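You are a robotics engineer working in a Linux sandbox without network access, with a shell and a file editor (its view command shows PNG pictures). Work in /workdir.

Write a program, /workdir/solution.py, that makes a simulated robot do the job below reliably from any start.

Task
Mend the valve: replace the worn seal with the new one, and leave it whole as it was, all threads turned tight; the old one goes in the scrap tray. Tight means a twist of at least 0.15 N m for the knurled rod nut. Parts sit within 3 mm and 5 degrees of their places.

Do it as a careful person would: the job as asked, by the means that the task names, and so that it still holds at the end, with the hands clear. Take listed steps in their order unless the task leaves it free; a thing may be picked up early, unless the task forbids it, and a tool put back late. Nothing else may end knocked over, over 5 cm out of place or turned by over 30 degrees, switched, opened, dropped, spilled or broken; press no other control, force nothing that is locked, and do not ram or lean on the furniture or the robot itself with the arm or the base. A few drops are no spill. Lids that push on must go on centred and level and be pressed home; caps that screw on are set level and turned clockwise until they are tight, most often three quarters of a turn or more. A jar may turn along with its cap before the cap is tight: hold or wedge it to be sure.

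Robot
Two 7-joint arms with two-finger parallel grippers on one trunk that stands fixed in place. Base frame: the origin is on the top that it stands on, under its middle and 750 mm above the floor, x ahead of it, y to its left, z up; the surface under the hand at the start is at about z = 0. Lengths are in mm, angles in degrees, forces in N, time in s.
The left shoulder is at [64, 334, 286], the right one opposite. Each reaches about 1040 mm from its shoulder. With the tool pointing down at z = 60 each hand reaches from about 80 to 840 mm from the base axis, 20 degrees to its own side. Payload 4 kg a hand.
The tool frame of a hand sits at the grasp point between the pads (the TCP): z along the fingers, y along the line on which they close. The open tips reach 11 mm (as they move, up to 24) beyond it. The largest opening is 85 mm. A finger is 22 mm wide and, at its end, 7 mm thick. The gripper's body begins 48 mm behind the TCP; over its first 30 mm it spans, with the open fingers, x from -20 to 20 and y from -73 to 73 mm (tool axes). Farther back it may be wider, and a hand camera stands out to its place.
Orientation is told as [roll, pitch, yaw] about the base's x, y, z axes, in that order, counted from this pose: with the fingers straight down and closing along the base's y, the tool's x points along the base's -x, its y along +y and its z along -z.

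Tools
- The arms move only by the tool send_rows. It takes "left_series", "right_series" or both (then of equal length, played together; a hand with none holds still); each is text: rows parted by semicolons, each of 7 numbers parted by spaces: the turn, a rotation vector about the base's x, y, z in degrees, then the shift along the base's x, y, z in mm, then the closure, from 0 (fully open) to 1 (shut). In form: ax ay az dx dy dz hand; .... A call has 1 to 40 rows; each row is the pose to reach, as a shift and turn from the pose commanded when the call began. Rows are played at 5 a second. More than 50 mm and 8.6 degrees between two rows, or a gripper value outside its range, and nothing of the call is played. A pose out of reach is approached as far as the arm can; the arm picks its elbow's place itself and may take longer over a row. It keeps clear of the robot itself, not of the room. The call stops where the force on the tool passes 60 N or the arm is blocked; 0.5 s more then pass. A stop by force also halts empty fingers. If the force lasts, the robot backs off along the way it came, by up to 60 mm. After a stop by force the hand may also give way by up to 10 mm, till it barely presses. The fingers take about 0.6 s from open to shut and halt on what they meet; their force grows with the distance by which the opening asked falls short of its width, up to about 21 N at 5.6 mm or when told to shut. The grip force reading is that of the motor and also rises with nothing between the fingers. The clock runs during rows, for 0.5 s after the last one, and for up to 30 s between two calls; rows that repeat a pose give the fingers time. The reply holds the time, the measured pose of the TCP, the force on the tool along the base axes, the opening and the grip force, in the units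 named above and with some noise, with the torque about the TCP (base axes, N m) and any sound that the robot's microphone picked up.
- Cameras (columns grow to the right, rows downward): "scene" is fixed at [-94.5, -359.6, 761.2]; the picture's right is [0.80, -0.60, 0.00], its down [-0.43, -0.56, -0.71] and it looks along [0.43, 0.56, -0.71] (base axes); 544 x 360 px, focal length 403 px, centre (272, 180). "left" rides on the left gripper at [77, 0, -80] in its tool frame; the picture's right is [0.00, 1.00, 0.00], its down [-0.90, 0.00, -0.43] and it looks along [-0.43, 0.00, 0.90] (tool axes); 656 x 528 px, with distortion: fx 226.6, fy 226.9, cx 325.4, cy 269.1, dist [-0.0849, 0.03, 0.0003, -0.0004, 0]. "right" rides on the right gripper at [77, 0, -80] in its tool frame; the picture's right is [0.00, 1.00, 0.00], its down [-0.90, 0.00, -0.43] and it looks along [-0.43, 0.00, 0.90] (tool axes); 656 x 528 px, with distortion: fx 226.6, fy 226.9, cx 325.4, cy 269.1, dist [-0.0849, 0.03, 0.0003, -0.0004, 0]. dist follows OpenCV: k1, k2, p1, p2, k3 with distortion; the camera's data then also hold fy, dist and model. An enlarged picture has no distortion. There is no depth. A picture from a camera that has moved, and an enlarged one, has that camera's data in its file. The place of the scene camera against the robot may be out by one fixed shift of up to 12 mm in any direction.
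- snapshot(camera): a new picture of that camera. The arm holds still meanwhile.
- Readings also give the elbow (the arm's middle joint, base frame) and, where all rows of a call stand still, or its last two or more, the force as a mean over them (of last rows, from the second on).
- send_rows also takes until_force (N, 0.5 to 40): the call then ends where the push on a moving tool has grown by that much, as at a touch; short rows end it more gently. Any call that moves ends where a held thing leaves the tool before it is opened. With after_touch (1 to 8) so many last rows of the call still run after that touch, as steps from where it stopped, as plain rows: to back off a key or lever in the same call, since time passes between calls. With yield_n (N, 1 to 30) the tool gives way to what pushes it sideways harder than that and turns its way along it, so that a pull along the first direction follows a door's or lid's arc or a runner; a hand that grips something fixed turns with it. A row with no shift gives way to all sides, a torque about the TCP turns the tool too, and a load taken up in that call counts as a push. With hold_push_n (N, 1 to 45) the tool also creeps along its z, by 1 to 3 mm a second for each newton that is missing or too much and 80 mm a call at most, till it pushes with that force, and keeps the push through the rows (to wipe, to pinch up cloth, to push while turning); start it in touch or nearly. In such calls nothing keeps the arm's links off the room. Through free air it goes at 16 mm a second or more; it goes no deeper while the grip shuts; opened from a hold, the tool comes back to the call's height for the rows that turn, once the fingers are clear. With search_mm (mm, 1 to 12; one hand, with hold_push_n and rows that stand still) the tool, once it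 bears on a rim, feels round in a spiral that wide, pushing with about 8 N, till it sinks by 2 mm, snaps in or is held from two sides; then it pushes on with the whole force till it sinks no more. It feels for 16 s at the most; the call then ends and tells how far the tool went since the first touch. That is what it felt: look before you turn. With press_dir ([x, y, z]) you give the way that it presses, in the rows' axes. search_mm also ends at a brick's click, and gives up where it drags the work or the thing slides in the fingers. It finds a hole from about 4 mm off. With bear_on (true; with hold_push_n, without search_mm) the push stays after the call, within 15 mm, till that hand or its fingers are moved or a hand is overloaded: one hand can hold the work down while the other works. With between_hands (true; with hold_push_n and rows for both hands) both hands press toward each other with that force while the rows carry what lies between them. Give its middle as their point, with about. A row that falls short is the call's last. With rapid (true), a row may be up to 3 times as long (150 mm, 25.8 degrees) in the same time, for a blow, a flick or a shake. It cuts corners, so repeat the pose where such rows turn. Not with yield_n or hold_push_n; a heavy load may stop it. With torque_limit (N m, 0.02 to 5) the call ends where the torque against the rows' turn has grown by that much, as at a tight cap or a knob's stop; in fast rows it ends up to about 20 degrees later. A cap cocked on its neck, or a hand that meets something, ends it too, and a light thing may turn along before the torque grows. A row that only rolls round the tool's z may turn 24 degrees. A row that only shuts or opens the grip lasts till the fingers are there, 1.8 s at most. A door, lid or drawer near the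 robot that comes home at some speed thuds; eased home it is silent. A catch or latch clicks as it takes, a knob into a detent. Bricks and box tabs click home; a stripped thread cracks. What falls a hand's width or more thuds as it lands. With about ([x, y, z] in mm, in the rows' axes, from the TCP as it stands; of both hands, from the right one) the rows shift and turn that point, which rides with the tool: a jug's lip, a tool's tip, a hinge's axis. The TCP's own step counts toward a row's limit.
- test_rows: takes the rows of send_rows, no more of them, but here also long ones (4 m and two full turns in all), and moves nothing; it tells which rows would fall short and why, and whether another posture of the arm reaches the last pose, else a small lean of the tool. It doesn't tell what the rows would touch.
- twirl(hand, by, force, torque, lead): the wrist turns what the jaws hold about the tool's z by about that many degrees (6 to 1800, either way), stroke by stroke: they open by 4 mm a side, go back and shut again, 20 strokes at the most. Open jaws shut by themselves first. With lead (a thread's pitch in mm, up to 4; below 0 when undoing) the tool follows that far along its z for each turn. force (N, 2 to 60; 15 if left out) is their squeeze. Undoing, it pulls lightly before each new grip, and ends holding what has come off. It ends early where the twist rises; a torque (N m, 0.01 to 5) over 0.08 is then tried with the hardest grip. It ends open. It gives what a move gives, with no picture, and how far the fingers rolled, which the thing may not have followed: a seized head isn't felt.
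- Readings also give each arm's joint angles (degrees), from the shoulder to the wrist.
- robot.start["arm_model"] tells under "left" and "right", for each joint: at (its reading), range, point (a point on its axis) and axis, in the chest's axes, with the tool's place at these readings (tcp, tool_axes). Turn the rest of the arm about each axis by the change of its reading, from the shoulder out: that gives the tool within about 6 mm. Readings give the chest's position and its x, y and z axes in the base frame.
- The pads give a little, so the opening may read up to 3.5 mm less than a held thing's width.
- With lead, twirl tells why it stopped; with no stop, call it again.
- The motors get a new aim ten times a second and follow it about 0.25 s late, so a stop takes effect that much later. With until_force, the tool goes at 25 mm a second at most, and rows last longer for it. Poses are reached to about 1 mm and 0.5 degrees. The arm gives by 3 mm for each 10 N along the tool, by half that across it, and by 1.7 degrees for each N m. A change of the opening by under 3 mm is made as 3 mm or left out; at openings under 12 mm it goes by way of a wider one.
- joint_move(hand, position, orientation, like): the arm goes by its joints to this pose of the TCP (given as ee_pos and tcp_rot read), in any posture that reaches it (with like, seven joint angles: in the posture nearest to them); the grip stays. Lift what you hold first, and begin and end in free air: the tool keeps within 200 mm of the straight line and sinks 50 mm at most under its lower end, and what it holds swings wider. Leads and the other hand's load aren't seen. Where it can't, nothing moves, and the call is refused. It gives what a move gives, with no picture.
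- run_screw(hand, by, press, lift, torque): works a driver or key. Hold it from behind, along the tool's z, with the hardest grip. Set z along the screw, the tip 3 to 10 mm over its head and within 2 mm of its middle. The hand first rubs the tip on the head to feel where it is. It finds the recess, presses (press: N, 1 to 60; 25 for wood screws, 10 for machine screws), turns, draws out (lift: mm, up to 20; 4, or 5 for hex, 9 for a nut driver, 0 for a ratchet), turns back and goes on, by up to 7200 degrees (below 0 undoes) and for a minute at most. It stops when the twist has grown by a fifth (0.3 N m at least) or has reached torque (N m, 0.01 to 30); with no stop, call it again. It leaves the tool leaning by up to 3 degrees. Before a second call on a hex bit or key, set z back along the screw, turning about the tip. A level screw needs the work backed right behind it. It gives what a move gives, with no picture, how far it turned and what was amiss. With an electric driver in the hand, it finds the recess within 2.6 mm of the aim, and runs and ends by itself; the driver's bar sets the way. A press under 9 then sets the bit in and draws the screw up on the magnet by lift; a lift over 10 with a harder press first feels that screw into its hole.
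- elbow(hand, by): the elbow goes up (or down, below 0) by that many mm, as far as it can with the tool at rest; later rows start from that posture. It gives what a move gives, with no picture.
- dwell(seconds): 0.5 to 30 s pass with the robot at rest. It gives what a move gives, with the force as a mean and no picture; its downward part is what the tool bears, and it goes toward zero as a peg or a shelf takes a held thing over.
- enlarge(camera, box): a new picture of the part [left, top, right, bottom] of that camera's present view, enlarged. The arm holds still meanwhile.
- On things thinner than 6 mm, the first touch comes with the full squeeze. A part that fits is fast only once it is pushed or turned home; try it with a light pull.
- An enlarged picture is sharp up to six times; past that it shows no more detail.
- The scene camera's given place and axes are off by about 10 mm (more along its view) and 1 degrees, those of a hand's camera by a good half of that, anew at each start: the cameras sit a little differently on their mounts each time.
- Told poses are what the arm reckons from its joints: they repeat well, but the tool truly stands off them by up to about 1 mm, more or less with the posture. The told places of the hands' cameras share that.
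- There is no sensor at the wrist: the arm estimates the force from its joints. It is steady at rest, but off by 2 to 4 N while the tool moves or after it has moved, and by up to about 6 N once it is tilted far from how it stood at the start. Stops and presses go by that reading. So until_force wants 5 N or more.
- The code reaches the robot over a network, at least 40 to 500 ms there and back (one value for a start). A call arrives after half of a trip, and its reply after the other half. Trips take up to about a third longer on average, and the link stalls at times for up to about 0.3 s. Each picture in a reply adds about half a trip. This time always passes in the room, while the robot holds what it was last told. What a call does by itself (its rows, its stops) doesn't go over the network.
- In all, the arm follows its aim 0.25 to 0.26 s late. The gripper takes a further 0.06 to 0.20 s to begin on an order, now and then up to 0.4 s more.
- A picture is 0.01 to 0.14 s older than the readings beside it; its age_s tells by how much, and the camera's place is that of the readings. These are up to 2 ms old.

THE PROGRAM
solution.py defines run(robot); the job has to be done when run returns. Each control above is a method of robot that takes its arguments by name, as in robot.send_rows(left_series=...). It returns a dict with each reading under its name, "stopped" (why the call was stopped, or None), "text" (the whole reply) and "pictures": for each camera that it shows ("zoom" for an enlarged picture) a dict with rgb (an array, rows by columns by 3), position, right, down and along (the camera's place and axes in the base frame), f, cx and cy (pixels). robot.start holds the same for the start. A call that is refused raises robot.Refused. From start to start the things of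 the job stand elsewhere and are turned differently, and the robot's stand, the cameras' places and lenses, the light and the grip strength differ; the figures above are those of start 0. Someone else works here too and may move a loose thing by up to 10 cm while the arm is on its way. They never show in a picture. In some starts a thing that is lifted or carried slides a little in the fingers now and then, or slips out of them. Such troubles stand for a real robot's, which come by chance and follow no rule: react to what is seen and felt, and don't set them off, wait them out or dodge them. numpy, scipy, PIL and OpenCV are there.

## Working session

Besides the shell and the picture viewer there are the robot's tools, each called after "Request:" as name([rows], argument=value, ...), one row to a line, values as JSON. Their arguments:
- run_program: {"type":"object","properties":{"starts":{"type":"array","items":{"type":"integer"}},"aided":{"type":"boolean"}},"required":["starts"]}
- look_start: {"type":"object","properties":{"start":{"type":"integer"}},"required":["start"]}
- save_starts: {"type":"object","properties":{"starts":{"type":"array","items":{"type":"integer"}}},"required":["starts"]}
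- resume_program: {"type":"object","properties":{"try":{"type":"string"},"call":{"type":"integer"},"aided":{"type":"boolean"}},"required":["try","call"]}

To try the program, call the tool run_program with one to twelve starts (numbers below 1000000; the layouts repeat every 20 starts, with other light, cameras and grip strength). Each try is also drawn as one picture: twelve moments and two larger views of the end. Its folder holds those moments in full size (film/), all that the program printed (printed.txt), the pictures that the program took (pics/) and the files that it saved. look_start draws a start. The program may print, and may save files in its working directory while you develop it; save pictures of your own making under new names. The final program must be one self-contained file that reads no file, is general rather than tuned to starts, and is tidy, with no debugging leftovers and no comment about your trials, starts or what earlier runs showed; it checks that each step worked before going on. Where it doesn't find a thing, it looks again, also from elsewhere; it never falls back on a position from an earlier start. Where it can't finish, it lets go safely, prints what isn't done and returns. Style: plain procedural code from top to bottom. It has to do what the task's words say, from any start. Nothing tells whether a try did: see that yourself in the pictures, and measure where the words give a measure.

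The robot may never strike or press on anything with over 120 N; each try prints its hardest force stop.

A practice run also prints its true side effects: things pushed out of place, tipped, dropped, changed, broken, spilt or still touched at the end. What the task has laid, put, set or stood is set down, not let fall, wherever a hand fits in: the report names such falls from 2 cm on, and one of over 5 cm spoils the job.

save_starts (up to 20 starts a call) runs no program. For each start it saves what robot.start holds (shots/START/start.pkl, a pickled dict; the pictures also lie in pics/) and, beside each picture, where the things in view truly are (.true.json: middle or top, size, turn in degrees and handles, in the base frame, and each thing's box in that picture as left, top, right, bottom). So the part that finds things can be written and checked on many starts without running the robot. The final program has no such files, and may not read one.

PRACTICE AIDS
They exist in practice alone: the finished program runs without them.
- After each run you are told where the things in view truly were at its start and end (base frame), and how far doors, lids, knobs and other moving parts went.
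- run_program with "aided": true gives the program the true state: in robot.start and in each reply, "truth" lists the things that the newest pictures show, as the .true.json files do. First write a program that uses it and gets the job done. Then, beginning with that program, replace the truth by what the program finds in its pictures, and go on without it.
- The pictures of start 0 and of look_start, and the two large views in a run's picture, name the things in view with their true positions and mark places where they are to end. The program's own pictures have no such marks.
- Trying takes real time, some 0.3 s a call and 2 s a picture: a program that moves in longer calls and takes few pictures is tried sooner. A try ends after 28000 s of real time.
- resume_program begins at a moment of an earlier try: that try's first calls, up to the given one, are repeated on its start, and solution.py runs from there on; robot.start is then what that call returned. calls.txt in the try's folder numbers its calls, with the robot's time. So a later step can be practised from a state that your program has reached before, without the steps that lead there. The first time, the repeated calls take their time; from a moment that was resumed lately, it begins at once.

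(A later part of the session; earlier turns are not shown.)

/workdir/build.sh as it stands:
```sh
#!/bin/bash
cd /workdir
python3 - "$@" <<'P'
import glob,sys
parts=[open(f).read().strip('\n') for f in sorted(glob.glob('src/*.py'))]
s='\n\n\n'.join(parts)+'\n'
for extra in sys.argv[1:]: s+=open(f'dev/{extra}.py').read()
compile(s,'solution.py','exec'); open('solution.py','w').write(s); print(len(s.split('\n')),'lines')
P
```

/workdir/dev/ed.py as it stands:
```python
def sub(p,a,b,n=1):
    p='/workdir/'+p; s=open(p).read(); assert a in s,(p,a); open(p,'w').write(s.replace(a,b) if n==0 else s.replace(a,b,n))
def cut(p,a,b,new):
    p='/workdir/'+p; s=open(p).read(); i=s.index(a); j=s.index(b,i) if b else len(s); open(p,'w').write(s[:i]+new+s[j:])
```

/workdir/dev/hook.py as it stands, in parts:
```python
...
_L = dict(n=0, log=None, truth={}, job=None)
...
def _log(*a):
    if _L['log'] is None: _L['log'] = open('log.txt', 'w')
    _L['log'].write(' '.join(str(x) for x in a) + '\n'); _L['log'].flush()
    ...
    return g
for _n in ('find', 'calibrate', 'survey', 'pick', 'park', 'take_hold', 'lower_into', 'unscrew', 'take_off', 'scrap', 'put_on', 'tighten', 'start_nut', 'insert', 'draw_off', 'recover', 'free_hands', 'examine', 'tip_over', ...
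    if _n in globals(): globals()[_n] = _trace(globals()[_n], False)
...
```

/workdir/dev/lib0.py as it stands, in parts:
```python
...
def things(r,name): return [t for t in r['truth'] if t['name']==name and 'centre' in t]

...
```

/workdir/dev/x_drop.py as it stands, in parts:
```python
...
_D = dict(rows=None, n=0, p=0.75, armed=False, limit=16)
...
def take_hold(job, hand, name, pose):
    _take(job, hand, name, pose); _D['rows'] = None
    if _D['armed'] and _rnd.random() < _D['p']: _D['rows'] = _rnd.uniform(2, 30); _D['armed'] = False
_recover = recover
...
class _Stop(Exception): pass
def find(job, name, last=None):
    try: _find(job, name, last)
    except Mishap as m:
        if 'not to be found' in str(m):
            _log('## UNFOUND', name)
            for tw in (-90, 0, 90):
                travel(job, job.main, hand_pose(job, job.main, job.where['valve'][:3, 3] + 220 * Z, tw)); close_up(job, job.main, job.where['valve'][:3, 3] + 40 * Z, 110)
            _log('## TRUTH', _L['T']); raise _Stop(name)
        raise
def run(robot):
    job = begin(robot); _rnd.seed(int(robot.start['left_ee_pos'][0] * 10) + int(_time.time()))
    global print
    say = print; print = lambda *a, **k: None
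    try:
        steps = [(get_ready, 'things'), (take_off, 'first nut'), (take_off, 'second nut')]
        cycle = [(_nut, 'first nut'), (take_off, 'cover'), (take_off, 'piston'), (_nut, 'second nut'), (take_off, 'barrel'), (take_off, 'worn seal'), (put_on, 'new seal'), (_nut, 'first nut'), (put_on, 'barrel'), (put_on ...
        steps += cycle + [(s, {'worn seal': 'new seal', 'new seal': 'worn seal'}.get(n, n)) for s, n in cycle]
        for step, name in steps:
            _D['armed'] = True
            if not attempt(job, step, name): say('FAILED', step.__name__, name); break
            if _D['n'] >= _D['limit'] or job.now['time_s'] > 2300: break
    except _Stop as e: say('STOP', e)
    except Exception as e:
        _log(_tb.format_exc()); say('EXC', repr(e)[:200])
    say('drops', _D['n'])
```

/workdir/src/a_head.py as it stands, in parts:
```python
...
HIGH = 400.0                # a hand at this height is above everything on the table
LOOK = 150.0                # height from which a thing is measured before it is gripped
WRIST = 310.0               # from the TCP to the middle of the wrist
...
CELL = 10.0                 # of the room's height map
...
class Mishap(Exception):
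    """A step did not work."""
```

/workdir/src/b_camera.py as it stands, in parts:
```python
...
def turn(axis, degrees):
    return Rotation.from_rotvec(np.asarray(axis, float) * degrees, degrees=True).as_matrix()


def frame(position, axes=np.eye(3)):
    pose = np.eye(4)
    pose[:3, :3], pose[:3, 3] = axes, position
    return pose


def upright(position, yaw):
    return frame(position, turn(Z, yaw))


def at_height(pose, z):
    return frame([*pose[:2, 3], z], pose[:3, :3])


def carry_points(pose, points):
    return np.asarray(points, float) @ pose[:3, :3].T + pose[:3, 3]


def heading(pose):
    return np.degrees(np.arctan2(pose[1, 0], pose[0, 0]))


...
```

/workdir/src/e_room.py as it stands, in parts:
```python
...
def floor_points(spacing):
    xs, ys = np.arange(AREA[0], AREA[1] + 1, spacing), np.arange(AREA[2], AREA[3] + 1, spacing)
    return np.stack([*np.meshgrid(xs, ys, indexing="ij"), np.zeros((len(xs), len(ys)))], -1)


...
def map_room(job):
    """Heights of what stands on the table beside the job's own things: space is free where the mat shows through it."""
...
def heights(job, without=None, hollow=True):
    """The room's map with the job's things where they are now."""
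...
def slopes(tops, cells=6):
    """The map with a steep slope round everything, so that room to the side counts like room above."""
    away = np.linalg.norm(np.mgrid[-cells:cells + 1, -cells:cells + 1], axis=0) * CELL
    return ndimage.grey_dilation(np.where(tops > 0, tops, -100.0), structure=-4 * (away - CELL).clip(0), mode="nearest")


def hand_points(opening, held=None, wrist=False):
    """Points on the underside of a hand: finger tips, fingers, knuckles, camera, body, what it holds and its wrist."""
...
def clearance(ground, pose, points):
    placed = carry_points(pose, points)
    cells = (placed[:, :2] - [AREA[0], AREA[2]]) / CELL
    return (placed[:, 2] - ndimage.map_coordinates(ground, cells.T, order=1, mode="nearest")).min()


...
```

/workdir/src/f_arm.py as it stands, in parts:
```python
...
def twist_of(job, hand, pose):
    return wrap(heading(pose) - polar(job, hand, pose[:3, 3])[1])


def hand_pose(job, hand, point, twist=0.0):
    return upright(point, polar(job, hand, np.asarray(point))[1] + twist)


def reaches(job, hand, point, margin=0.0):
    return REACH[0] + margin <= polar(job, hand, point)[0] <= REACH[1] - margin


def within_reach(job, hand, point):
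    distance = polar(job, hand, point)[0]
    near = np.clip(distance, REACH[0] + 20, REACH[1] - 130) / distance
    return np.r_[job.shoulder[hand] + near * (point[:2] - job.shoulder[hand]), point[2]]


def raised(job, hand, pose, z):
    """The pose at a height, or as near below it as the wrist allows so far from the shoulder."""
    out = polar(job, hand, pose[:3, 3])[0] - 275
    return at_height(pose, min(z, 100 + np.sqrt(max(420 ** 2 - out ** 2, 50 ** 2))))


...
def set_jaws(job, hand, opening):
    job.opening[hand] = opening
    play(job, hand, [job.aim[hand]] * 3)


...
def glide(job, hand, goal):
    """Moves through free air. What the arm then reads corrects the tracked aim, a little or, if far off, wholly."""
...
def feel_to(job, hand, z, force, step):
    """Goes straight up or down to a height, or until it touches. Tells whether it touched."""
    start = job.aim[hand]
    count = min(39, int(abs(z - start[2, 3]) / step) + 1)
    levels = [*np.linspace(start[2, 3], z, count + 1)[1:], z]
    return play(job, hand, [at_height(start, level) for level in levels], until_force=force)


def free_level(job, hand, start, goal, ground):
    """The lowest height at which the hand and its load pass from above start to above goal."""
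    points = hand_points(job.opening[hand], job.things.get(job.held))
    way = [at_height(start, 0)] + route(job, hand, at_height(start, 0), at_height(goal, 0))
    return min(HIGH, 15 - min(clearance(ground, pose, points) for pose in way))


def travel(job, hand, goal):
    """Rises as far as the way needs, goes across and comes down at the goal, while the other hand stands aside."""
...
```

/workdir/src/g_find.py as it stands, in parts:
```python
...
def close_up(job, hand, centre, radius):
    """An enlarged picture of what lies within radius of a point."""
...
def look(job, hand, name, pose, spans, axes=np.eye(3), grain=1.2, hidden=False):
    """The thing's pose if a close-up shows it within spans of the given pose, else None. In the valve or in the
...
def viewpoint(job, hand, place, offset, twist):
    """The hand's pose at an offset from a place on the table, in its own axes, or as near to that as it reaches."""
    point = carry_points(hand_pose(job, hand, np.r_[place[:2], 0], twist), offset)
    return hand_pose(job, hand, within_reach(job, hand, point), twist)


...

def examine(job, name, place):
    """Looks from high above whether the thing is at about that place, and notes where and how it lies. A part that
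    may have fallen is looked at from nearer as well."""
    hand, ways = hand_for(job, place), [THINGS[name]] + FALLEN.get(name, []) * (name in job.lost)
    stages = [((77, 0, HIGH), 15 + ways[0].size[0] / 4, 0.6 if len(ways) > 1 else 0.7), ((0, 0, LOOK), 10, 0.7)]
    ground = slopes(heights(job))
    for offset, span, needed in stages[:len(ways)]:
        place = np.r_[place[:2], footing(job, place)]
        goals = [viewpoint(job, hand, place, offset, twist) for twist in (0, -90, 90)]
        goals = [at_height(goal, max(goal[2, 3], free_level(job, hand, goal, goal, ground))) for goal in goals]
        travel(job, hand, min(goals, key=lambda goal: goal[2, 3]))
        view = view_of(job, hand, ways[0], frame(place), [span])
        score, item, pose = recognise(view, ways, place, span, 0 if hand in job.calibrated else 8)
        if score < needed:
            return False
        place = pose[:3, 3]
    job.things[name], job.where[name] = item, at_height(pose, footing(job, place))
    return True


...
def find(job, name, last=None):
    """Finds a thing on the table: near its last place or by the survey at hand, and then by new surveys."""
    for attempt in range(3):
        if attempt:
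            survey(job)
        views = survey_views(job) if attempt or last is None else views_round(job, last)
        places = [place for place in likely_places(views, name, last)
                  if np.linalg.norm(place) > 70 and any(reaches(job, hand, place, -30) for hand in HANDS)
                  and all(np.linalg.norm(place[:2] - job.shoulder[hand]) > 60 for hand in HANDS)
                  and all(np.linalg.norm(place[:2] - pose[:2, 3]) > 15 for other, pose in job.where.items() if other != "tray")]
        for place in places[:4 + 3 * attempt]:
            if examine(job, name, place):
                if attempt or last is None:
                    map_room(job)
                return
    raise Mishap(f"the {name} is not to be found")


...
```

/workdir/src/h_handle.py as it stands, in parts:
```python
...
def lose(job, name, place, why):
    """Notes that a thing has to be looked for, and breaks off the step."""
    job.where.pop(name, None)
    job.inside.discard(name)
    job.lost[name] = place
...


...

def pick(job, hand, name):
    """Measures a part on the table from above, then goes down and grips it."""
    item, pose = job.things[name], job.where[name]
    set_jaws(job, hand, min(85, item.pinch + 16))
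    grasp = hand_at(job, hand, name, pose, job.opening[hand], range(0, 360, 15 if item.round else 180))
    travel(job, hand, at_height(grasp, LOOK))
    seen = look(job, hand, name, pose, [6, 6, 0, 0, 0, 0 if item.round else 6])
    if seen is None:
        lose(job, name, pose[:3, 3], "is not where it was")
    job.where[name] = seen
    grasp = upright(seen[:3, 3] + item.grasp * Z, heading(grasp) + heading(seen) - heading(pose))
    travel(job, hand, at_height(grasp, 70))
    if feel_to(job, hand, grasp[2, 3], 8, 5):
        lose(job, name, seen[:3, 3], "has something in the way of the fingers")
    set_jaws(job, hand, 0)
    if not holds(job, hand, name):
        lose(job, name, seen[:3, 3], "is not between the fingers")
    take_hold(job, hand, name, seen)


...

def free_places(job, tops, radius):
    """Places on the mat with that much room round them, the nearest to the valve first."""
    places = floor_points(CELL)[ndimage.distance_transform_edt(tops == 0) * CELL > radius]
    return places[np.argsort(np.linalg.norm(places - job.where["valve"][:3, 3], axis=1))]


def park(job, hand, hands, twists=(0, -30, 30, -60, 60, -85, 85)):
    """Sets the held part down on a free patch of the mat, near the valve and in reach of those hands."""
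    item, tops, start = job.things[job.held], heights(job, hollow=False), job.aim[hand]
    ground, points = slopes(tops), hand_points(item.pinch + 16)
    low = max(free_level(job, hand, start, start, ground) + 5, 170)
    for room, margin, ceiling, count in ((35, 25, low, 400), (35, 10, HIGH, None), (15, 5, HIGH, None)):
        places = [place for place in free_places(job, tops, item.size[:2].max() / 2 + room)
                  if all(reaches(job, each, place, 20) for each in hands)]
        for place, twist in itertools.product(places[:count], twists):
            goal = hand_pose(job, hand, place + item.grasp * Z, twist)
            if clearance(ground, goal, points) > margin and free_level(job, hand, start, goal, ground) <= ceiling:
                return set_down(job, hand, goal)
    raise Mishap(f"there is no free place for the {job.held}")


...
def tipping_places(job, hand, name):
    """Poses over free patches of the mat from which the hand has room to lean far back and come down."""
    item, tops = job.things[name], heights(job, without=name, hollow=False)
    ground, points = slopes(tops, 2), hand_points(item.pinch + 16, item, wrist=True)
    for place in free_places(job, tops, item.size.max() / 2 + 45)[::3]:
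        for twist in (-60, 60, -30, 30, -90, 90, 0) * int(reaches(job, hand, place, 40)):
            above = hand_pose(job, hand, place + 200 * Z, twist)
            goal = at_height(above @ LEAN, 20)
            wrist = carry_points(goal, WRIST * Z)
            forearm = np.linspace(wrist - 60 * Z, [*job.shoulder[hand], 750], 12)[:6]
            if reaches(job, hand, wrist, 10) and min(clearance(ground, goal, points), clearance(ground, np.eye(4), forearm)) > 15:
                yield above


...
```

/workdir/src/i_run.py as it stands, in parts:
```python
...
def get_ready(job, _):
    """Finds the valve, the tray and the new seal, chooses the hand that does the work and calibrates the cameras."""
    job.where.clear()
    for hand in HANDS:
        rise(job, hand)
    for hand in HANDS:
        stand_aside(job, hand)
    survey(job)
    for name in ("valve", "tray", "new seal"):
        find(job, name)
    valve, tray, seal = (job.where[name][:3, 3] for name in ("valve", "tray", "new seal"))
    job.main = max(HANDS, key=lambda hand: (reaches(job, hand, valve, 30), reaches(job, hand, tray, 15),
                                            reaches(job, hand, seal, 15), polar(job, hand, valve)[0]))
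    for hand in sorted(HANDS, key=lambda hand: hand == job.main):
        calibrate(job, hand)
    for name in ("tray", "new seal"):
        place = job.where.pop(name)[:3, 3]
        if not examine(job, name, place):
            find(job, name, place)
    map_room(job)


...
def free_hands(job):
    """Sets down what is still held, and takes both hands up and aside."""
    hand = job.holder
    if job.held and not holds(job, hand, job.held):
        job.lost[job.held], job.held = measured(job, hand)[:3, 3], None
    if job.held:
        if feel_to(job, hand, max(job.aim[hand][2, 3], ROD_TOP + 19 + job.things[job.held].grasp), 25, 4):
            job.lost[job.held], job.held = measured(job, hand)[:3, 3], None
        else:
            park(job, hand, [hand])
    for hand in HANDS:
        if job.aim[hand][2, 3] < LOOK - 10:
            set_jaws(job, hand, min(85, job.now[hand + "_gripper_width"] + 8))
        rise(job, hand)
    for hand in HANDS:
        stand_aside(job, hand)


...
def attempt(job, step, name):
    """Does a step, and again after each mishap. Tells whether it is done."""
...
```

```bash
cd /workdir; cat > /tmp/e.py <<'P'
exec(open('/workdir/dev/ed.py').read())
sub('src/g_find.py','def examine(job, name, place):','def examine(job, name, place, aside=0):')
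sub('src/g_find.py','goals = [viewpoint(job, hand, place, offset, twist) for','goals = [viewpoint(job, hand, place, offset, twist + aside) for')
cut('src/g_find.py','''        for place in places[:4 + 3 * attempt]:''','''    raise Mishap(f"the {name} is not to be found")''','''        if any(examine(job, name, place, (0, 25, -25)[attempt]) for place in places[:4 + 3 * attempt]):
            return
''')
sub('src/i_run.py','''        find(job, name)
    valve, tray''','''        find(job, name)
    map_room(job)
    valve, tray''')
sub('src/h_handle.py','''def pick(job, hand, name):''','''def leaning_grasps(job, hand, name, ground):
    """Openings and poses of the hand, turned and leaning, that take a part somehow: the roomiest first."""
    item, pose, grasps = job.things[name], job.where[name], []
    for angle, lean in itertools.product(range(0, 360, 15 if item.size.max() < 40 else 90), (0, -15, -30, 30)):
        opening = 2 * np.abs(item.shape[:, 0] @ turn(Z, angle) @ Y).max() + 10
        axes = turn(Z, heading(pose) + angle) @ turn(Y, lean)
        grasp = frame(pose[:3, 3] + (min(item.grasp, 32) - 14) * Z + axes @ [lean / 6, 0, 15], axes)
        if abs(twist_of(job, hand, grasp)) < 160 and reaches(job, hand, carry_points(grasp, WRIST * Z), -20):
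            points = hand_points(opening, wrist=True)
            room = np.mean([min(clearance(ground, grasp, points[points[:, 2] >= z]), 15) for z in (-24, 0, 25)])
            grasps.append((room - abs(lean) / 6 - abs(twist_of(job, hand, grasp)) / 60, min(opening, 85), grasp))
    return [grasp[1:] for grasp in sorted(grasps, key=lambda grasp: -grasp[0])]


def pull_clear(job, hand, name):
    """Takes a part that lies hard by something out into the open, and sets it down as it lay. Tells where."""
    origin, tops = job.where[name][:3, 3], heights(job, without=name, hollow=False)
    ground = slopes(heights(job, without=name), 2)
    for opening, grasp in leaning_grasps(job, hand, name, ground)[job.tries // 2:]:
        goals = (frame(grasp[:3, 3] + place - origin, grasp[:3, :3]) for place in free_places(tops, 55, origin)[:300])
        goal = next((goal for goal in goals if clearance(ground, goal, hand_points(opening, wrist=True)) > 15
                     and reaches(job, hand, goal[:3, 3], 20) and abs(twist_of(job, hand, goal)) < 165), None)
        if goal is not None:
            break
    else:
        raise Mishap(f"there is no room to get at the {name}")
    del job.where[name]
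    job.lost[name] = origin
    set_jaws(job, hand, opening)
    travel(job, hand, at_height(grasp, free_level(job, hand, grasp, grasp, ground) + 30))
    feel_to(job, hand, grasp[2, 3], 8, 4)
    short = job.aim[hand][2, 3] - grasp[2, 3]
    set_jaws(job, hand, 0)
    if job.now[hand + "_gripper_width"] < 8:
        return origin
    travel(job, hand, at_height(goal, goal[2, 3] + short + 30))
    feel_to(job, hand, goal[2, 3] + short - 2, 6, 3)
    set_jaws(job, hand, min(85, opening + 6))
    return origin + goal[:3, 3] - grasp[:3, 3]


def pick(job, hand, name):''')
sub('src/h_handle.py','''    travel(job, hand, at_height(grasp, LOOK))
    seen = look(job, hand, name, pose, [6, 6''','''    if clearance(slopes(heights(job, without=name), 2), grasp, hand_points(job.opening[hand])) < 0:
        lose(job, name, pull_clear(job, hand, name), "lay in a tight spot")
    travel(job, hand, at_height(grasp, LOOK))
    seen = look(job, hand, name, pose, [6, 6''')
cut('src/h_handle.py','def free_places(','def park(','''def free_places(tops, radius, near):
    """Places on the mat with that much room round them, the nearest first."""
    places = floor_points(CELL)[ndimage.distance_transform_edt(tops == 0) * CELL > radius]
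    return places[np.argsort(np.linalg.norm(places - near, axis=1))]


''')
sub('src/h_handle.py','free_places(job, tops, item.size[:2].max() / 2 + room)','free_places(tops, item.size[:2].max() / 2 + room, job.where["valve"][:3, 3])')
sub('src/h_handle.py','free_places(job, tops, item.size.max() / 2 + 45)','free_places(tops, item.size.max() / 2 + 45, job.where["valve"][:3, 3])')
sub('src/i_run.py','''        if job.aim[hand][2, 3] < LOOK - 10:
            set_jaws(job, hand, min(85, job.now[hand + "_gripper_width"] + 8))''','''        if job.aim[hand][2, 3] < LOOK - 10:
            set_jaws(job, hand, min(85, job.now[hand + "_gripper_width"] + 8))''')
sub('dev/hook.py',"'work_free'","'pull_clear'")
P
python3 /tmp/e.py; ./build.sh hook; grep -n "def rise" -B1 -A8 src/f_arm.py
```

```text
1331 lines
136-
137:def rise(job, hand):
138-    """Goes straight up as far as it can, and from far out also in towards the shoulder, till it is above everything."""
139-    start = job.aim[hand]
140-    glide(job, hand, raised(job, hand, start, HIGH))
141-    if job.aim[hand][2, 3] < HIGH - 10:
142-        glide(job, hand, hand_pose(job, hand, within_reach(job, hand, np.r_[start[:2, 3], HIGH]), twist_of(job, hand, start)))
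143-
144-
145-def straighten(job, hand, point):
```

```bash
cd /workdir; cat > /tmp/e.py <<'P'
exec(open('/workdir/dev/ed.py').read())
cut('src/f_arm.py','''    start = job.aim[hand]
    glide(job, hand, raised(job, hand, start, HIGH))''','''def straighten''','''    start = job.aim[hand]
    if start[2, 2] < 0.99 and start[2, 3] < 200:
        glide(job, hand, at_height(start, 200))
    glide(job, hand, raised(job, hand, upright(start[:3, 3], heading(start)), HIGH))
    if job.aim[hand][2, 3] < HIGH - 10:
        nearer = within_reach(job, hand, np.r_[start[:2, 3], HIGH])
        glide(job, hand, hand_pose(job, hand, nearer, twist_of(job, hand, start)))


''')
sub('dev/x_drop.py',"_D['rows'] = _rnd.uniform(2, 30)","_D['rows'] = _rnd.choice([_rnd.uniform(2, 8), _rnd.uniform(8, 24)])")
sub('dev/x_drop.py',"p=0.75","p=0.9")
cut('dev/x_drop.py',"            for tw in (-90, 0, 90):","        raise\n","""            for tw in (-90, 0, 90):
                travel(job, job.main, hand_pose(job, job.main, job.where['valve'][:3, 3] + 220 * Z, tw)); close_up(job, job.main, job.where['valve'][:3, 3] + 40 * Z, 110)
                _log('## TRUTH', _L['T'])
            raise _Stop(name)
""")
cut('dev/x_drop.py',"        for step, name in steps:","    except Exception as e:","""        dead = set()
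        for step, name in steps:
            if name in dead or (step is put_on and 'barrel' in dead and name in ('piston', 'cover')): continue
            _D['armed'] = True; n0 = _L['n']
            try: ok = attempt(job, step, name)
            except _Stop as e: ok = False; name = e.args[0]
            if not ok:
                say('FAILED', step.__name__, name, n0, _L['n']); _log('## FAILED', name); dead.add(name); job.lost.clear(); _D['armed'] = False; _D['rows'] = None
                if step is get_ready or len(dead) > 2: break
                free_hands(job)
            if _D['n'] >= _D['limit'] or job.now['time_s'] > 2300: break
""")
sub('dev/x_drop.py',"def find(job, name, last=None):\n","""_survey = survey
def survey(job):
    _D['surveys'] = _D.get('surveys', 0) + 1
    if job.lost and _D['surveys'] > 1: raise Mishap('not to be found (short)')
    _survey(job)
def find(job, name, last=None):
    _D['surveys'] = 0
""")
P
python3 /tmp/e.py; ./build.sh hook x_drop
```

```text
1410 lines
```

Request:
run_program(starts=[7,8,9,11,12,13,14,18], aided=true)

```text
start 7: the program ran to its end; ended at 1510 s after 732 calls; force stops 0; side effects: none; picture: runs/018_start7/film.png
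truly, at the start (base frame, mm): new seal middle [275.0, 146.0, 7.0], turned 147.0 degrees; air barrel middle [190.0, 72.0, 60.0], turned -90.0 degrees; brass piston middle [190.0, 72.0, 76.0], turned -90.0 degrees; end cover middle [190.0, 72.0, 82.0], turned -90.0 degrees; knurled rod nut middle [190.0, 98.0, 97.0], turned -90.0 degrees; knurled rod nut middle [190.0, 46.0, 97.0], turned -90.0 degrees; scrap tray top [285.0, -161.0, 4.0], turned -74.0 degrees; valve leaflet middle [485.0, -18.0, 133.0], turned -84.0 degrees; scrap tray middle [285.0, -161.0, 20.0], turned -74.0 degrees
truly, at the end (base frame, mm): new seal middle [245.0, 215.0, 7.0], turned 148.0 degrees; air barrel middle [190.0, 72.0, 60.0], turned -90.0 degrees; brass piston middle [200.0, 67.0, 85.0], turned -99.0 degrees; end cover middle [223.0, -58.0, 8.0], turned -173.0 degrees; knurled rod nut middle [206.0, 189.0, 11.0], turned -164.0 degrees; knurled rod nut middle [136.0, 11.0, 10.0], turned 145.0 degrees; scrap tray top [285.0, -161.0, 4.0], turned -74.0 degrees; valve leaflet middle [485.0, -18.0, 133.0], turned -84.0 degrees; scrap tray middle [285.0, -161.0, 20.0], turned -74.0 degrees
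FAILED _nut first nut 232 388
FAILED take_off piston 417 482
FAILED _nut second nut 486 732
drops 5

start 8: the program ran to its end; ended at 2114 s after 1013 calls; force stops 0; side effects: gv seal on the floor; picture: runs/018_start8/film.png
truly, at the start (base frame, mm): new seal middle [303.0, -128.0, 7.0], turned -178.0 degrees; air barrel middle [240.0, -28.0, 60.0], turned -90.0 degrees; brass piston middle [240.0, -28.0, 76.0], turned -90.0 degrees; end cover middle [240.0, -28.0, 82.0], turned -90.0 degrees; knurled rod nut middle [240.0, -2.0, 97.0], turned -90.0 degrees; knurled rod nut middle [240.0, -54.0, 97.0], turned -90.0 degrees; scrap tray top [267.0, -295.0, 4.0], turned -106.0 degrees; valve leaflet middle [509.0, -17.0, 133.0], turned -111.0 degrees; scrap tray middle [267.0, -295.0, 20.0], turned -106.0 degrees; supply carton middle [665.0, -508.0, 55.0], turned -87.0 degrees
truly, at the end (base frame, mm): 
FAILED take_off piston 308 381
FAILED put_on new seal 503 835
FAILED _nut first nut 839 1013
drops 7

start 9: the program ran to its end; ended at 2428 s after 1148 calls; force stops 0; side effects: none; picture: runs/018_start9/film.png
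truly, at the start (base frame, mm): new seal middle [127.0, 179.0, 7.0], turned 139.0 degrees; air barrel middle [190.0, 72.0, 60.0], turned -90.0 degrees; brass piston middle [190.0, 72.0, 76.0], turned -90.0 degrees; end cover middle [190.0, 72.0, 82.0], turned -90.0 degrees; knurled rod nut middle [190.0, 98.0, 97.0], turned -90.0 degrees; knurled rod nut middle [190.0, 46.0, 97.0], turned -90.0 degrees; scrap tray top [261.0, -170.0, 4.0], turned -72.0 degrees; valve leaflet middle [505.0, -33.0, 133.0], turned -98.0 degrees; scrap tray middle [261.0, -170.0, 20.0], turned -72.0 degrees
truly, at the end (base frame, mm): new seal middle [120.0, 180.0, 7.0], turned 139.0 degrees; air barrel middle [190.0, 72.0, 60.0], turned -90.0 degrees; brass piston middle [190.0, 72.0, 76.0], turned 128.0 degrees; end cover middle [190.0, 72.0, 82.0], turned -90.0 degrees; knurled rod nut middle [259.0, 38.0, 12.0], turned -73.0 degrees; knurled rod nut middle [239.0, 46.0, 10.0], turned 126.0 degrees; worn seal middle [353.0, 251.0, 7.0], turned 11.0 degrees; scrap tray top [260.0, -198.0, 4.0], turned -64.0 degrees; scrap tray middle [260.0, -198.0, 20.0], turned -64.0 degrees; valve leaflet middle [505.0, -33.0, 133.0], turned -98.0 degrees; supply carton middle [615.0, -408.0, 55.0], turned -87.0 degrees
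FAILED _nut second nut 366 534
FAILED put_on new seal 607 760
FAILED _nut first nut 1052 1148
drops 10

start 11: the program ran to its end; ended at 2372 s after 1060 calls; force stops 0; side effects: none; picture: runs/018_start11/film.png
truly, at the start (base frame, mm): new seal middle [273.0, 212.0, 7.0], turned -11.0 degrees; air barrel middle [240.0, 72.0, 60.0], turned -90.0 degrees; brass piston middle [240.0, 72.0, 76.0], turned -90.0 degrees; end cover middle [240.0, 72.0, 82.0], turned -90.0 degrees; knurled rod nut middle [240.0, 98.0, 97.0], turned -90.0 degrees; knurled rod nut middle [240.0, 46.0, 97.0], turned -90.0 degrees; scrap tray top [175.0, -152.0, 4.0], turned -129.0 degrees; valve leaflet middle [486.0, 68.0, 133.0], turned -99.0 degrees; scrap tray middle [175.0, -152.0, 20.0], turned -129.0 degrees; parts box middle [690.0, 542.0, 23.0], turned -97.0 degrees
truly, at the end (base frame, mm): new seal middle [240.0, 72.0, 49.0], turned -129.0 degrees; air barrel middle [240.0, 72.0, 60.0], turned -90.0 degrees; brass piston middle [107.0, -20.0, 11.0], turned -87.0 degrees; end cover middle [330.0, 270.0, 8.0], turned -72.0 degrees; knurled rod nut middle [388.0, 344.0, 11.0], turned -148.0 degrees; knurled rod nut middle [239.0, -41.0, 7.0], turned 144.0 degrees; worn seal middle [379.0, 164.0, 7.0], turned -71.0 degrees; scrap tray top [175.0, -153.0, 4.0], turned -129.0 degrees; valve leaflet middle [492.0, 64.0, 133.0], turned -101.0 degrees; scrap tray middle [175.0, -153.0, 20.0], turned -129.0 degrees
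FAILED _nut second nut 441 672
drops 10

start 12: the program ran to its end; ended at 1599 s after 744 calls; force stops 2, the hardest at 66 N; side effects: none; picture: runs/018_start12/film.png
truly, at the start (base frame, mm): new seal middle [230.0, 177.0, 7.0], turned -143.0 degrees; air barrel middle [240.0, 22.0, 60.0], turned -90.0 degrees; brass piston middle [240.0, 22.0, 76.0], turned -90.0 degrees; end cover middle [240.0, 22.0, 82.0], turned -90.0 degrees; knurled rod nut middle [240.0, 48.0, 97.0], turned -90.0 degrees; knurled rod nut middle [240.0, -4.0, 97.0], turned -90.0 degrees; scrap tray top [301.0, -184.0, 4.0], turned -58.0 degrees; valve leaflet middle [563.0, 91.0, 133.0], turned -77.0 degrees; scrap tray middle [301.0, -184.0, 20.0], turned -58.0 degrees; parts box middle [690.0, 492.0, 23.0], turned -97.0 degrees
truly, at the end (base frame, mm): new seal middle [230.0, 177.0, 7.0], turned -143.0 degrees; air barrel middle [240.0, 22.0, 60.0], turned -90.0 degrees; brass piston middle [242.0, 20.0, 88.0], turned -93.0 degrees; end cover middle [132.0, 91.0, 8.0], turned -158.0 degrees; knurled rod nut middle [146.0, 104.0, 27.0], turned 19.0 degrees; knurled rod nut middle [360.0, 42.0, 11.0], turned 74.0 degrees; scrap tray top [301.0, -184.0, 4.0], turned -58.0 degrees; valve leaflet middle [573.0, 93.0, 133.0], turned -76.0 degrees; scrap tray middle [301.0, -184.0, 20.0], turned -58.0 degrees
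FAILED _nut first nut 274 420
FAILED take_off piston 453 521
FAILED _nut second nut 525 744
drops 5

start 13: the program ran to its end; ended at 2340 s after 984 calls; force stops 1, the hardest at 60 N; side effects: gv worn seal was dropped, not set down; picture: runs/018_start13/film.png
truly, at the start (base frame, mm): new seal middle [243.0, 100.0, 7.0], turned 80.0 degrees; air barrel middle [240.0, -28.0, 60.0], turned -90.0 degrees; brass piston middle [240.0, -28.0, 76.0], turned -90.0 degrees; end cover middle [240.0, -28.0, 82.0], turned -90.0 degrees; knurled rod nut middle [240.0, -2.0, 97.0], turned -90.0 degrees; knurled rod nut middle [240.0, -54.0, 97.0], turned -90.0 degrees; scrap tray top [292.0, -220.0, 4.0], turned -64.0 degrees; valve leaflet middle [506.0, 96.0, 133.0], turned -84.0 degrees; scrap tray middle [292.0, -220.0, 20.0], turned -64.0 degrees; supply carton middle [665.0, -508.0, 55.0], turned -87.0 degrees
truly, at the end (base frame, mm): new seal middle [240.0, -28.0, 49.0], turned 35.0 degrees; air barrel middle [240.0, -29.0, 60.0], turned -90.0 degrees; brass piston middle [240.0, -28.0, 76.0], turned -73.0 degrees; end cover middle [19.0, 141.0, 8.0], turned 174.0 degrees; knurled rod nut middle [341.0, -70.0, 7.0], turned -65.0 degrees; knurled rod nut middle [336.0, 333.0, 11.0], turned -151.0 degrees; worn seal middle [147.0, -19.0, 7.0], turned -59.0 degrees; scrap tray top [292.0, -220.0, 4.0], turned -64.0 degrees; scrap tray middle [292.0, -220.0, 20.0], turned -64.0 degrees
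FAILED _nut first nut 230 425
FAILED take_off piston 464 555
FAILED put_on cover 863 984
drops 9

start 14: the program ran to its end; ended at 2760 s after 1209 calls; force stops 0; side effects: none; picture: runs/018_start14/film.png
truly, at the start (base frame, mm): new seal middle [154.0, 181.0, 7.0], turned -77.0 degrees; air barrel middle [190.0, -28.0, 60.0], turned -90.0 degrees; brass piston middle [190.0, -28.0, 76.0], turned -90.0 degrees; end cover middle [190.0, -28.0, 82.0], turned -90.0 degrees; knurled rod nut middle [190.0, -2.0, 97.0], turned -90.0 degrees; knurled rod nut middle [190.0, -54.0, 97.0], turned -90.0 degrees; scrap tray top [245.0, -183.0, 4.0], turned -87.0 degrees; valve leaflet middle [481.0, 36.0, 133.0], turned -75.0 degrees; scrap tray middle [245.0, -183.0, 20.0], turned -87.0 degrees
truly, at the end (base frame, mm): new seal middle [380.0, 300.0, 7.0], turned 38.0 degrees; air barrel middle [370.0, -211.0, 14.0], turned -145.0 degrees; brass piston middle [292.0, 32.0, 15.0], turned -22.0 degrees; end cover middle [240.0, 100.0, 8.0], turned 33.0 degrees; knurled rod nut middle [238.0, -109.0, 7.0], turned -169.0 degrees; knurled rod nut middle [90.0, -110.0, 7.0], turned 6.0 degrees; worn seal middle [250.0, 24.0, 7.0], turned 142.0 degrees; scrap tray top [245.0, -183.0, 4.0], turned -87.0 degrees; scrap tray middle [245.0, -183.0, 20.0], turned -87.0 degrees; valve leaflet middle [485.0, 37.0, 133.0], turned -76.0 degrees; supply carton middle [615.0, -508.0, 55.0], turned -87.0 degrees
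FAILED _nut second nut 425 777
FAILED put_on new seal 845 1039
FAILED _nut first nut 1045 1209
drops 7

start 18: the program ran to its end; ended at 1487 s after 670 calls; force stops 0; side effects: none; picture: runs/018_start18/film.png
truly, at the start (base frame, mm): new seal middle [261.0, 161.0, 7.0], turned -147.0 degrees; air barrel middle [190.0, 72.0, 60.0], turned -90.0 degrees; brass piston middle [190.0, 72.0, 76.0], turned -90.0 degrees; end cover middle [190.0, 72.0, 82.0], turned -90.0 degrees; knurled rod nut middle [190.0, 98.0, 97.0], turned -90.0 degrees; knurled rod nut middle [190.0, 46.0, 97.0], turned -90.0 degrees; scrap tray top [174.0, -206.0, 4.0], turned -57.0 degrees; valve leaflet middle [493.0, -42.0, 133.0], turned -69.0 degrees; scrap tray middle [174.0, -206.0, 20.0], turned -57.0 degrees; supply carton middle [615.0, -408.0, 55.0], turned -87.0 degrees
truly, at the end (base frame, mm): new seal middle [261.0, 161.0, 7.0], turned -147.0 degrees; air barrel middle [190.0, 72.0, 60.0], turned -90.0 degrees; brass piston middle [190.0, 72.0, 76.0], turned -90.0 degrees; end cover middle [189.0, 66.0, 108.0], turned -84.0 degrees; knurled rod nut middle [339.0, 15.0, 7.0], turned 120.0 degrees; knurled rod nut middle [331.0, 204.0, 11.0], turned 5.0 degrees; scrap tray top [174.0, -206.0, 4.0], turned -57.0 degrees; valve leaflet middle [493.0, -42.0, 133.0], turned -69.0 degrees; scrap tray middle [174.0, -206.0, 20.0], turned -57.0 degrees; supply carton middle [615.0, -408.0, 55.0], turned -87.0 degrees
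FAILED _nut first nut 249 486
FAILED take_off cover 491 594
FAILED take_off piston 598 670
drops 4
```

```bash
cd /workdir
cat > dev/drops.sh <<'E'
#!/bin/bash
# compact story of the drops in a run
awk '{ if ($1 ~ /^[0-9]+$/) n=$1 }
/^## DROP/ {sub(/^## DROP/,""); printf "\n[%d] DROP%s:", n, $0}
/^## FOUND/ {gsub(/[(),\047]/,""); sub(/^## FOUND [a-z]+( nut| seal)?/,""); printf " F(%s )", $0}
/^## UNFOUND/ {printf " UNFOUND@%d", n}
/^## FAILED/ {printf " **FAILED@%d**", n}
/^>> (pull_clear|tip_over)/ {printf " %s@%d", substr($2,1,4), n}
/^!! MISHAP/ && !/forced drop|not to be found|tight spot/ {s=$0; sub(/^!! MISHAP (the )?/,"",s); sub(/(first|second) nut |stopped in row/,"",s); if (s!=last) printf " !%d:%s", n, substr(s,1,46); else printf " !"; last=s}
END {print ""}' /workdir/runs/$1/log.txt
E
chmod +x dev/drops.sh; for s in 7 8 9 11 12 13 14 18; do echo "=== $s"; dev/drops.sh 018_start$s; done | grep -v '^$'
```

```text
=== 7
[145] DROP 1 first nut at 26 0 257 base 190 46 323: !154:does not show in its place F( upside down -17 102 ) pull@233 F( upside down -118 20 ) tip_@269
[304] DROP 2 first nut at 67 51 326 base 190 46 326: ! UNFOUND@381 **FAILED@388**
[401] DROP 3 cover at 61 -24 146 base 154 -19 146: F( upright 129 33 )
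[424] DROP 4 piston at 0 0 144 base 190 72 156: !433:piston does not show in its place UNFOUND@474 **FAILED@482**
[496] DROP 5 second nut at 52 90 146 base 280 20 146: F( upside down 78 50 ) pull@514 F( upside down 63 99 ) tip_@548 pull@571 F( on its side 342 170 ) tip_@613 pull@635 F( upright 342 170 ) pull@664 F( upright 362 171 ) !705:right hand stopped:  25 (right hand): the held F( on its side -24 55 ) pull@722 **FAILED@732**
=== 8
[221] DROP 1 first nut at -49 90 75 base 330 20 75: F( upside down -91 86 ) tip_@245
[292] DROP 2 cover at -129 50 46 base 290 100 41: F( upright -131 54 )
[316] DROP 3 piston at -9 -16 159 base 203 -4 160: UNFOUND@372 **FAILED@381**
[396] DROP 4 second nut at 58 -87 146 base 165 -79 145: F( upright -2 -56 ) pull@413 F( upright -89 -90 )
[463] DROP 5 barrel at -0 -0 119 base 240 -29 131: F( inside )
[513] DROP 6 new seal at -0 -0 149 base 240 -29 149: !522:new seal does not show in its place F( on its side 73 143 ) pull@587 F( on its side 1 208 ) pull@620 F( on its side 3 201 ) pull@687 F( on its side 1 209 ) pull@711 F( on its side 2 210 ) pull@734 UNFOUND@828 **FAILED@835**
[849] DROP 7 first nut at -49 90 116 base 331 20 146: F( upside down -44 118 ) pull@866 F( upside down -59 119 ) pull@894 F( upside down -58 119 ) pull@921 F( upside down -60 119 ) pull@949 F( upside down -69 119 ) pull@977 F( upside down -68 119 ) pull@1004 **FAILED@1013**
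=== 9
[224] DROP 1 second nut at -58 90 75 base 280 130 75: F( on its side -44 96 ) pull@241 F( upright 22 100 )
[275] DROP 2 first nut at 22 100 116 base 289 50 146: F( upright 26 101 )
[315] DROP 3 cover at 0 -0 139 base 190 72 146: F( inside )
[350] DROP 4 piston at 56 25 159 base 241 -40 159: F( on its side 164 60 ) pull@367 F( on its side -47 100 ) pull@393 F( on its side -47 98 ) pull@420 F( on its side -44 97 ) pull@446 F( on its side -43 107 ) pull@472 F( on its side -43 110 ) pull@498 F( on its side -43 111 ) pull@525 **FAILED@534**
[547] DROP 5 barrel at -0 -0 136 base 189 72 147: F( inside ) !571:barrel found no level footing F( upright 102 120 )
[591] DROP 6 worn seal at -147 141 149 base 330 220 149: F( upright -179 163 ) pull@608 F( upright -109 -69 ) pull@636 F( upright -108 -69 ) pull@663 F( upright -109 -70 ) pull@689 !692:something is in the way of the right hand F( upright -109 -70 ) pull@709 ! F( upright -109 -70 ) pull@729 F( upright -108 -68 ) pull@757 ! **FAILED@760**
[778] DROP 7 first nut at 28 37 146 base 250 46 146: F( on its side -44 112 ) pull@795 F( on its side -216 221 ) tip_@830 pull@884 F( on its side 114 68 )
[920] DROP 8 piston at 107 75 80 base 272 -28 80: F( upright 178 101 ) pull@937 F( upright 122 130 )
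[990] DROP 9 cover at 103 -34 146 base 175 13 146: F( on its side 83 -16 ) tip_@1015
[1062] DROP 10 first nut at 28 39 146 base 199 45 146: !1071:does not show in its place UNFOUND@1140 **FAILED@1148**
=== 11
[144] DROP 1 first nut at 81 2 146 base 241 -22 146: F( upside down 86 13 )
[220] DROP 2 second nut at 3 -19 146 base 198 40 146: F( upside down -66 115 ) tip_@244
[274] DROP 3 first nut at -267 121 146 base 361 339 146: F( upright -251 46 ) !322:left hand stopped:  21 (left hand): the held t F( upside down 177 22 ) tip_@345 !391:left hand stopped:  12 (left hand): the held t F( inside )
[426] DROP 4 piston at 71 -90 88 base 150 0 88: F( on its side 90 -129 ) pull@442 F( upside down 122 71 ) tip_@476 pull@499 F( on its side -264 146 ) tip_@532
[537] DROP 5 second nut at -279 140 112 base 380 350 54: F( upside down -452 64 ) tip_@562 pull@584 F( on its side -197 193 ) pull@614 F( on its side -271 154 ) pull@637 F( on its side -269 149 ) pull@663 **FAILED@672**
[687] DROP 6 barrel at 251 70 80 base 310 -180 80: F( upright 247 82 )
[711] DROP 7 worn seal at -22 26 149 base 280 108 149: F( upright -92 139 )
[739] DROP 8 new seal at -140 33 78 base 273 212 78: F( upright -149 32 )
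[799] DROP 9 first nut at 112 0 146 base 241 -40 146: F( upside down 137 -25 ) pull@817 F( upside down 122 1 ) tip_@851 !878:has something in the way of the fingers F( upright -281 126 )
[920] DROP 10 barrel at 162 61 151 base 274 -8 151: F( upright 58 -69 ) pull@965 F( upside down 162 49 ) pull@993 F( upside down 162 50 ) pull@1019 F( upright 162 51 )
=== 12
[141] DROP 1 first nut at 21 -22 146 base 272 40 146: F( on its side 10 -274 )
[257] DROP 2 second nut at -4 -78 146 base 331 20 147: F( on its side 15 -84 ) pull@275 F( on its side 17 -265 ) pull@299 F( on its side 17 -269 ) pull@322 F( on its side 17 -270 ) pull@346 F( on its side 18 -268 ) pull@369 F( on its side 18 -269 ) pull@392 F( on its side 18 -272 ) pull@415 **FAILED@420**
[437] DROP 3 cover at 68 110 41 base 130 90 41: F( upright 68 109 )
[462] DROP 4 piston at -3 -11 159 base 285 7 159: UNFOUND@514 **FAILED@521** pull@526 F( on its side 15 -101 ) pull@581 F( on its side 12 -100 ) pull@641 F( on its side 5 -101 ) pull@668 !671:right hand stopped:  6 (right hand): the force F( on its side 5 -102 ) pull@688 ! F( on its side 5 -102 ) pull@708 F( on its side 16 -126 ) tip_@741
[743] DROP 5 second nut at 18 -124 200 base 364 41 200: **FAILED@744**
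=== 13
[138] DROP 1 first nut at 33 27 146 base 289 -65 146: F( upside down 47 149 )
[212] DROP 2 second nut at 45 -67 146 base 161 -82 146: F( upright 37 -66 ) tip_@238 pull@262 F( on its side -366 116 ) pull@291 F( on its side -362 109 ) pull@317 !320:left hand stopped:  5 (left hand): the force o F( on its side -361 109 ) pull@337 F( on its side -355 103 ) pull@364 F( on its side -359 100 ) pull@390 F( on its side -358 98 ) pull@416 **FAILED@425**
[439] DROP 3 cover at 20 -12 146 base 186 -105 146: F( upright -127 -219 )
[475] DROP 4 piston at 8 19 159 base 319 -56 159: UNFOUND@545 **FAILED@555** pull@560 F( upright 72 -100 )
[600] DROP 5 second nut at -26 0 146 base 240 -2 146: F( inside )
[638] DROP 6 barrel at 0 0 105 base 240 -28 116: F( inside )
[674] DROP 7 worn seal at -46 -58 149 base 162 37 149: F( upright -9 -93 )
[703] DROP 8 new seal at -0 -0 93 base 239 -28 88: F( inside )
[730] DROP 9 barrel at 52 -70 151 base 206 -56 151: F( upright 55 -80 ) pull@747 F( upright 70 -98 ) pull@774 !778:something is in the way of the left hand F( upright 70 -98 ) pull@796 ! F( upright 70 -98 ) pull@818 F( upright 92 -130 ) pull@864 !869:something is in the way of the right hand F( upright -127 -219 ) pull@886 ! F( upright -127 -219 ) pull@907 F( upright -138 -220 ) pull@934 ! !938:left hand stopped:  2 (right hand): the held t F( upright -139 -220 ) pull@956 !958:right hand fell short of its goal F( upright -138 -220 ) pull@974 **FAILED@984**
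=== 14
[156] DROP 1 first nut at 16 45 146 base 280 -30 146: F( upright 17 193 )
[234] DROP 2 second nut at -1 76 146 base 280 -30 146: F( on its side -111 196 ) pull@308 F( upright 72 160 )
[344] DROP 3 first nut at 71 160 146 base 350 -100 146: F( upright 72 168 )
[385] DROP 4 cover at 0 0 131 base 191 -28 142: F( inside ) pull@426 F( on its side -210 170 ) pull@514 F( on its side -113 199 ) pull@600 F( on its side -221 168 ) pull@677 UNFOUND@767 **FAILED@777**
[789] DROP 5 barrel at -0 -0 136 base 190 -28 148: F( inside )
[823] DROP 6 worn seal at 0 0 137 base 190 -29 149: !832:worn seal does not show in its place F( upright -52 60 )
[860] DROP 7 new seal at -41 103 367 base 312 -43 367: F( on its side 145 126 ) pull@877 F( on its side 275 84 ) tip_@913 pull@937 !942:something is in the way of the left hand F( upright -328 195 ) pull@960 ! F( upright -328 194 ) pull@982 ! F( upright -328 195 ) pull@1004 ! F( upright -328 194 ) pull@1026 **FAILED@1039** pull@1046 F( upright 122 -60 ) pull@1072 F( upright 53 -72 ) pull@1094 F( upright 63 -100 ) pull@1121 !1129:left hand stopped:  25 (left hand): the held t F( upside down 66 -102 ) pull@1145 F( upside down 82 -100 ) pull@1171 F( upside down 83 -99 ) pull@1198 **FAILED@1209**
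=== 18
[157] DROP 1 first nut at 80 2 146 base 191 -24 146: F( upright 221 55 )
[233] DROP 2 second nut at 30 5 146 base 195 18 146: F( upright 57 149 )
[259] DROP 3 first nut at 115 28 146 base 212 -20 146: F( upside down 94 66 ) tip_@283 pull@345 F( on its side -117 137 ) pull@375 F( on its side -117 143 ) pull@402 F( on its side -117 144 ) pull@430 !435:something is in the way of the left hand F( on its side -117 144 ) pull@453 ! F( on its side -117 144 ) pull@476 **FAILED@486**
[500] DROP 4 cover at 15 -3 146 base 175 13 146: UNFOUND@587 **FAILED@594** !602:piston does not show in its place ! UNFOUND@661 **FAILED@670**
```

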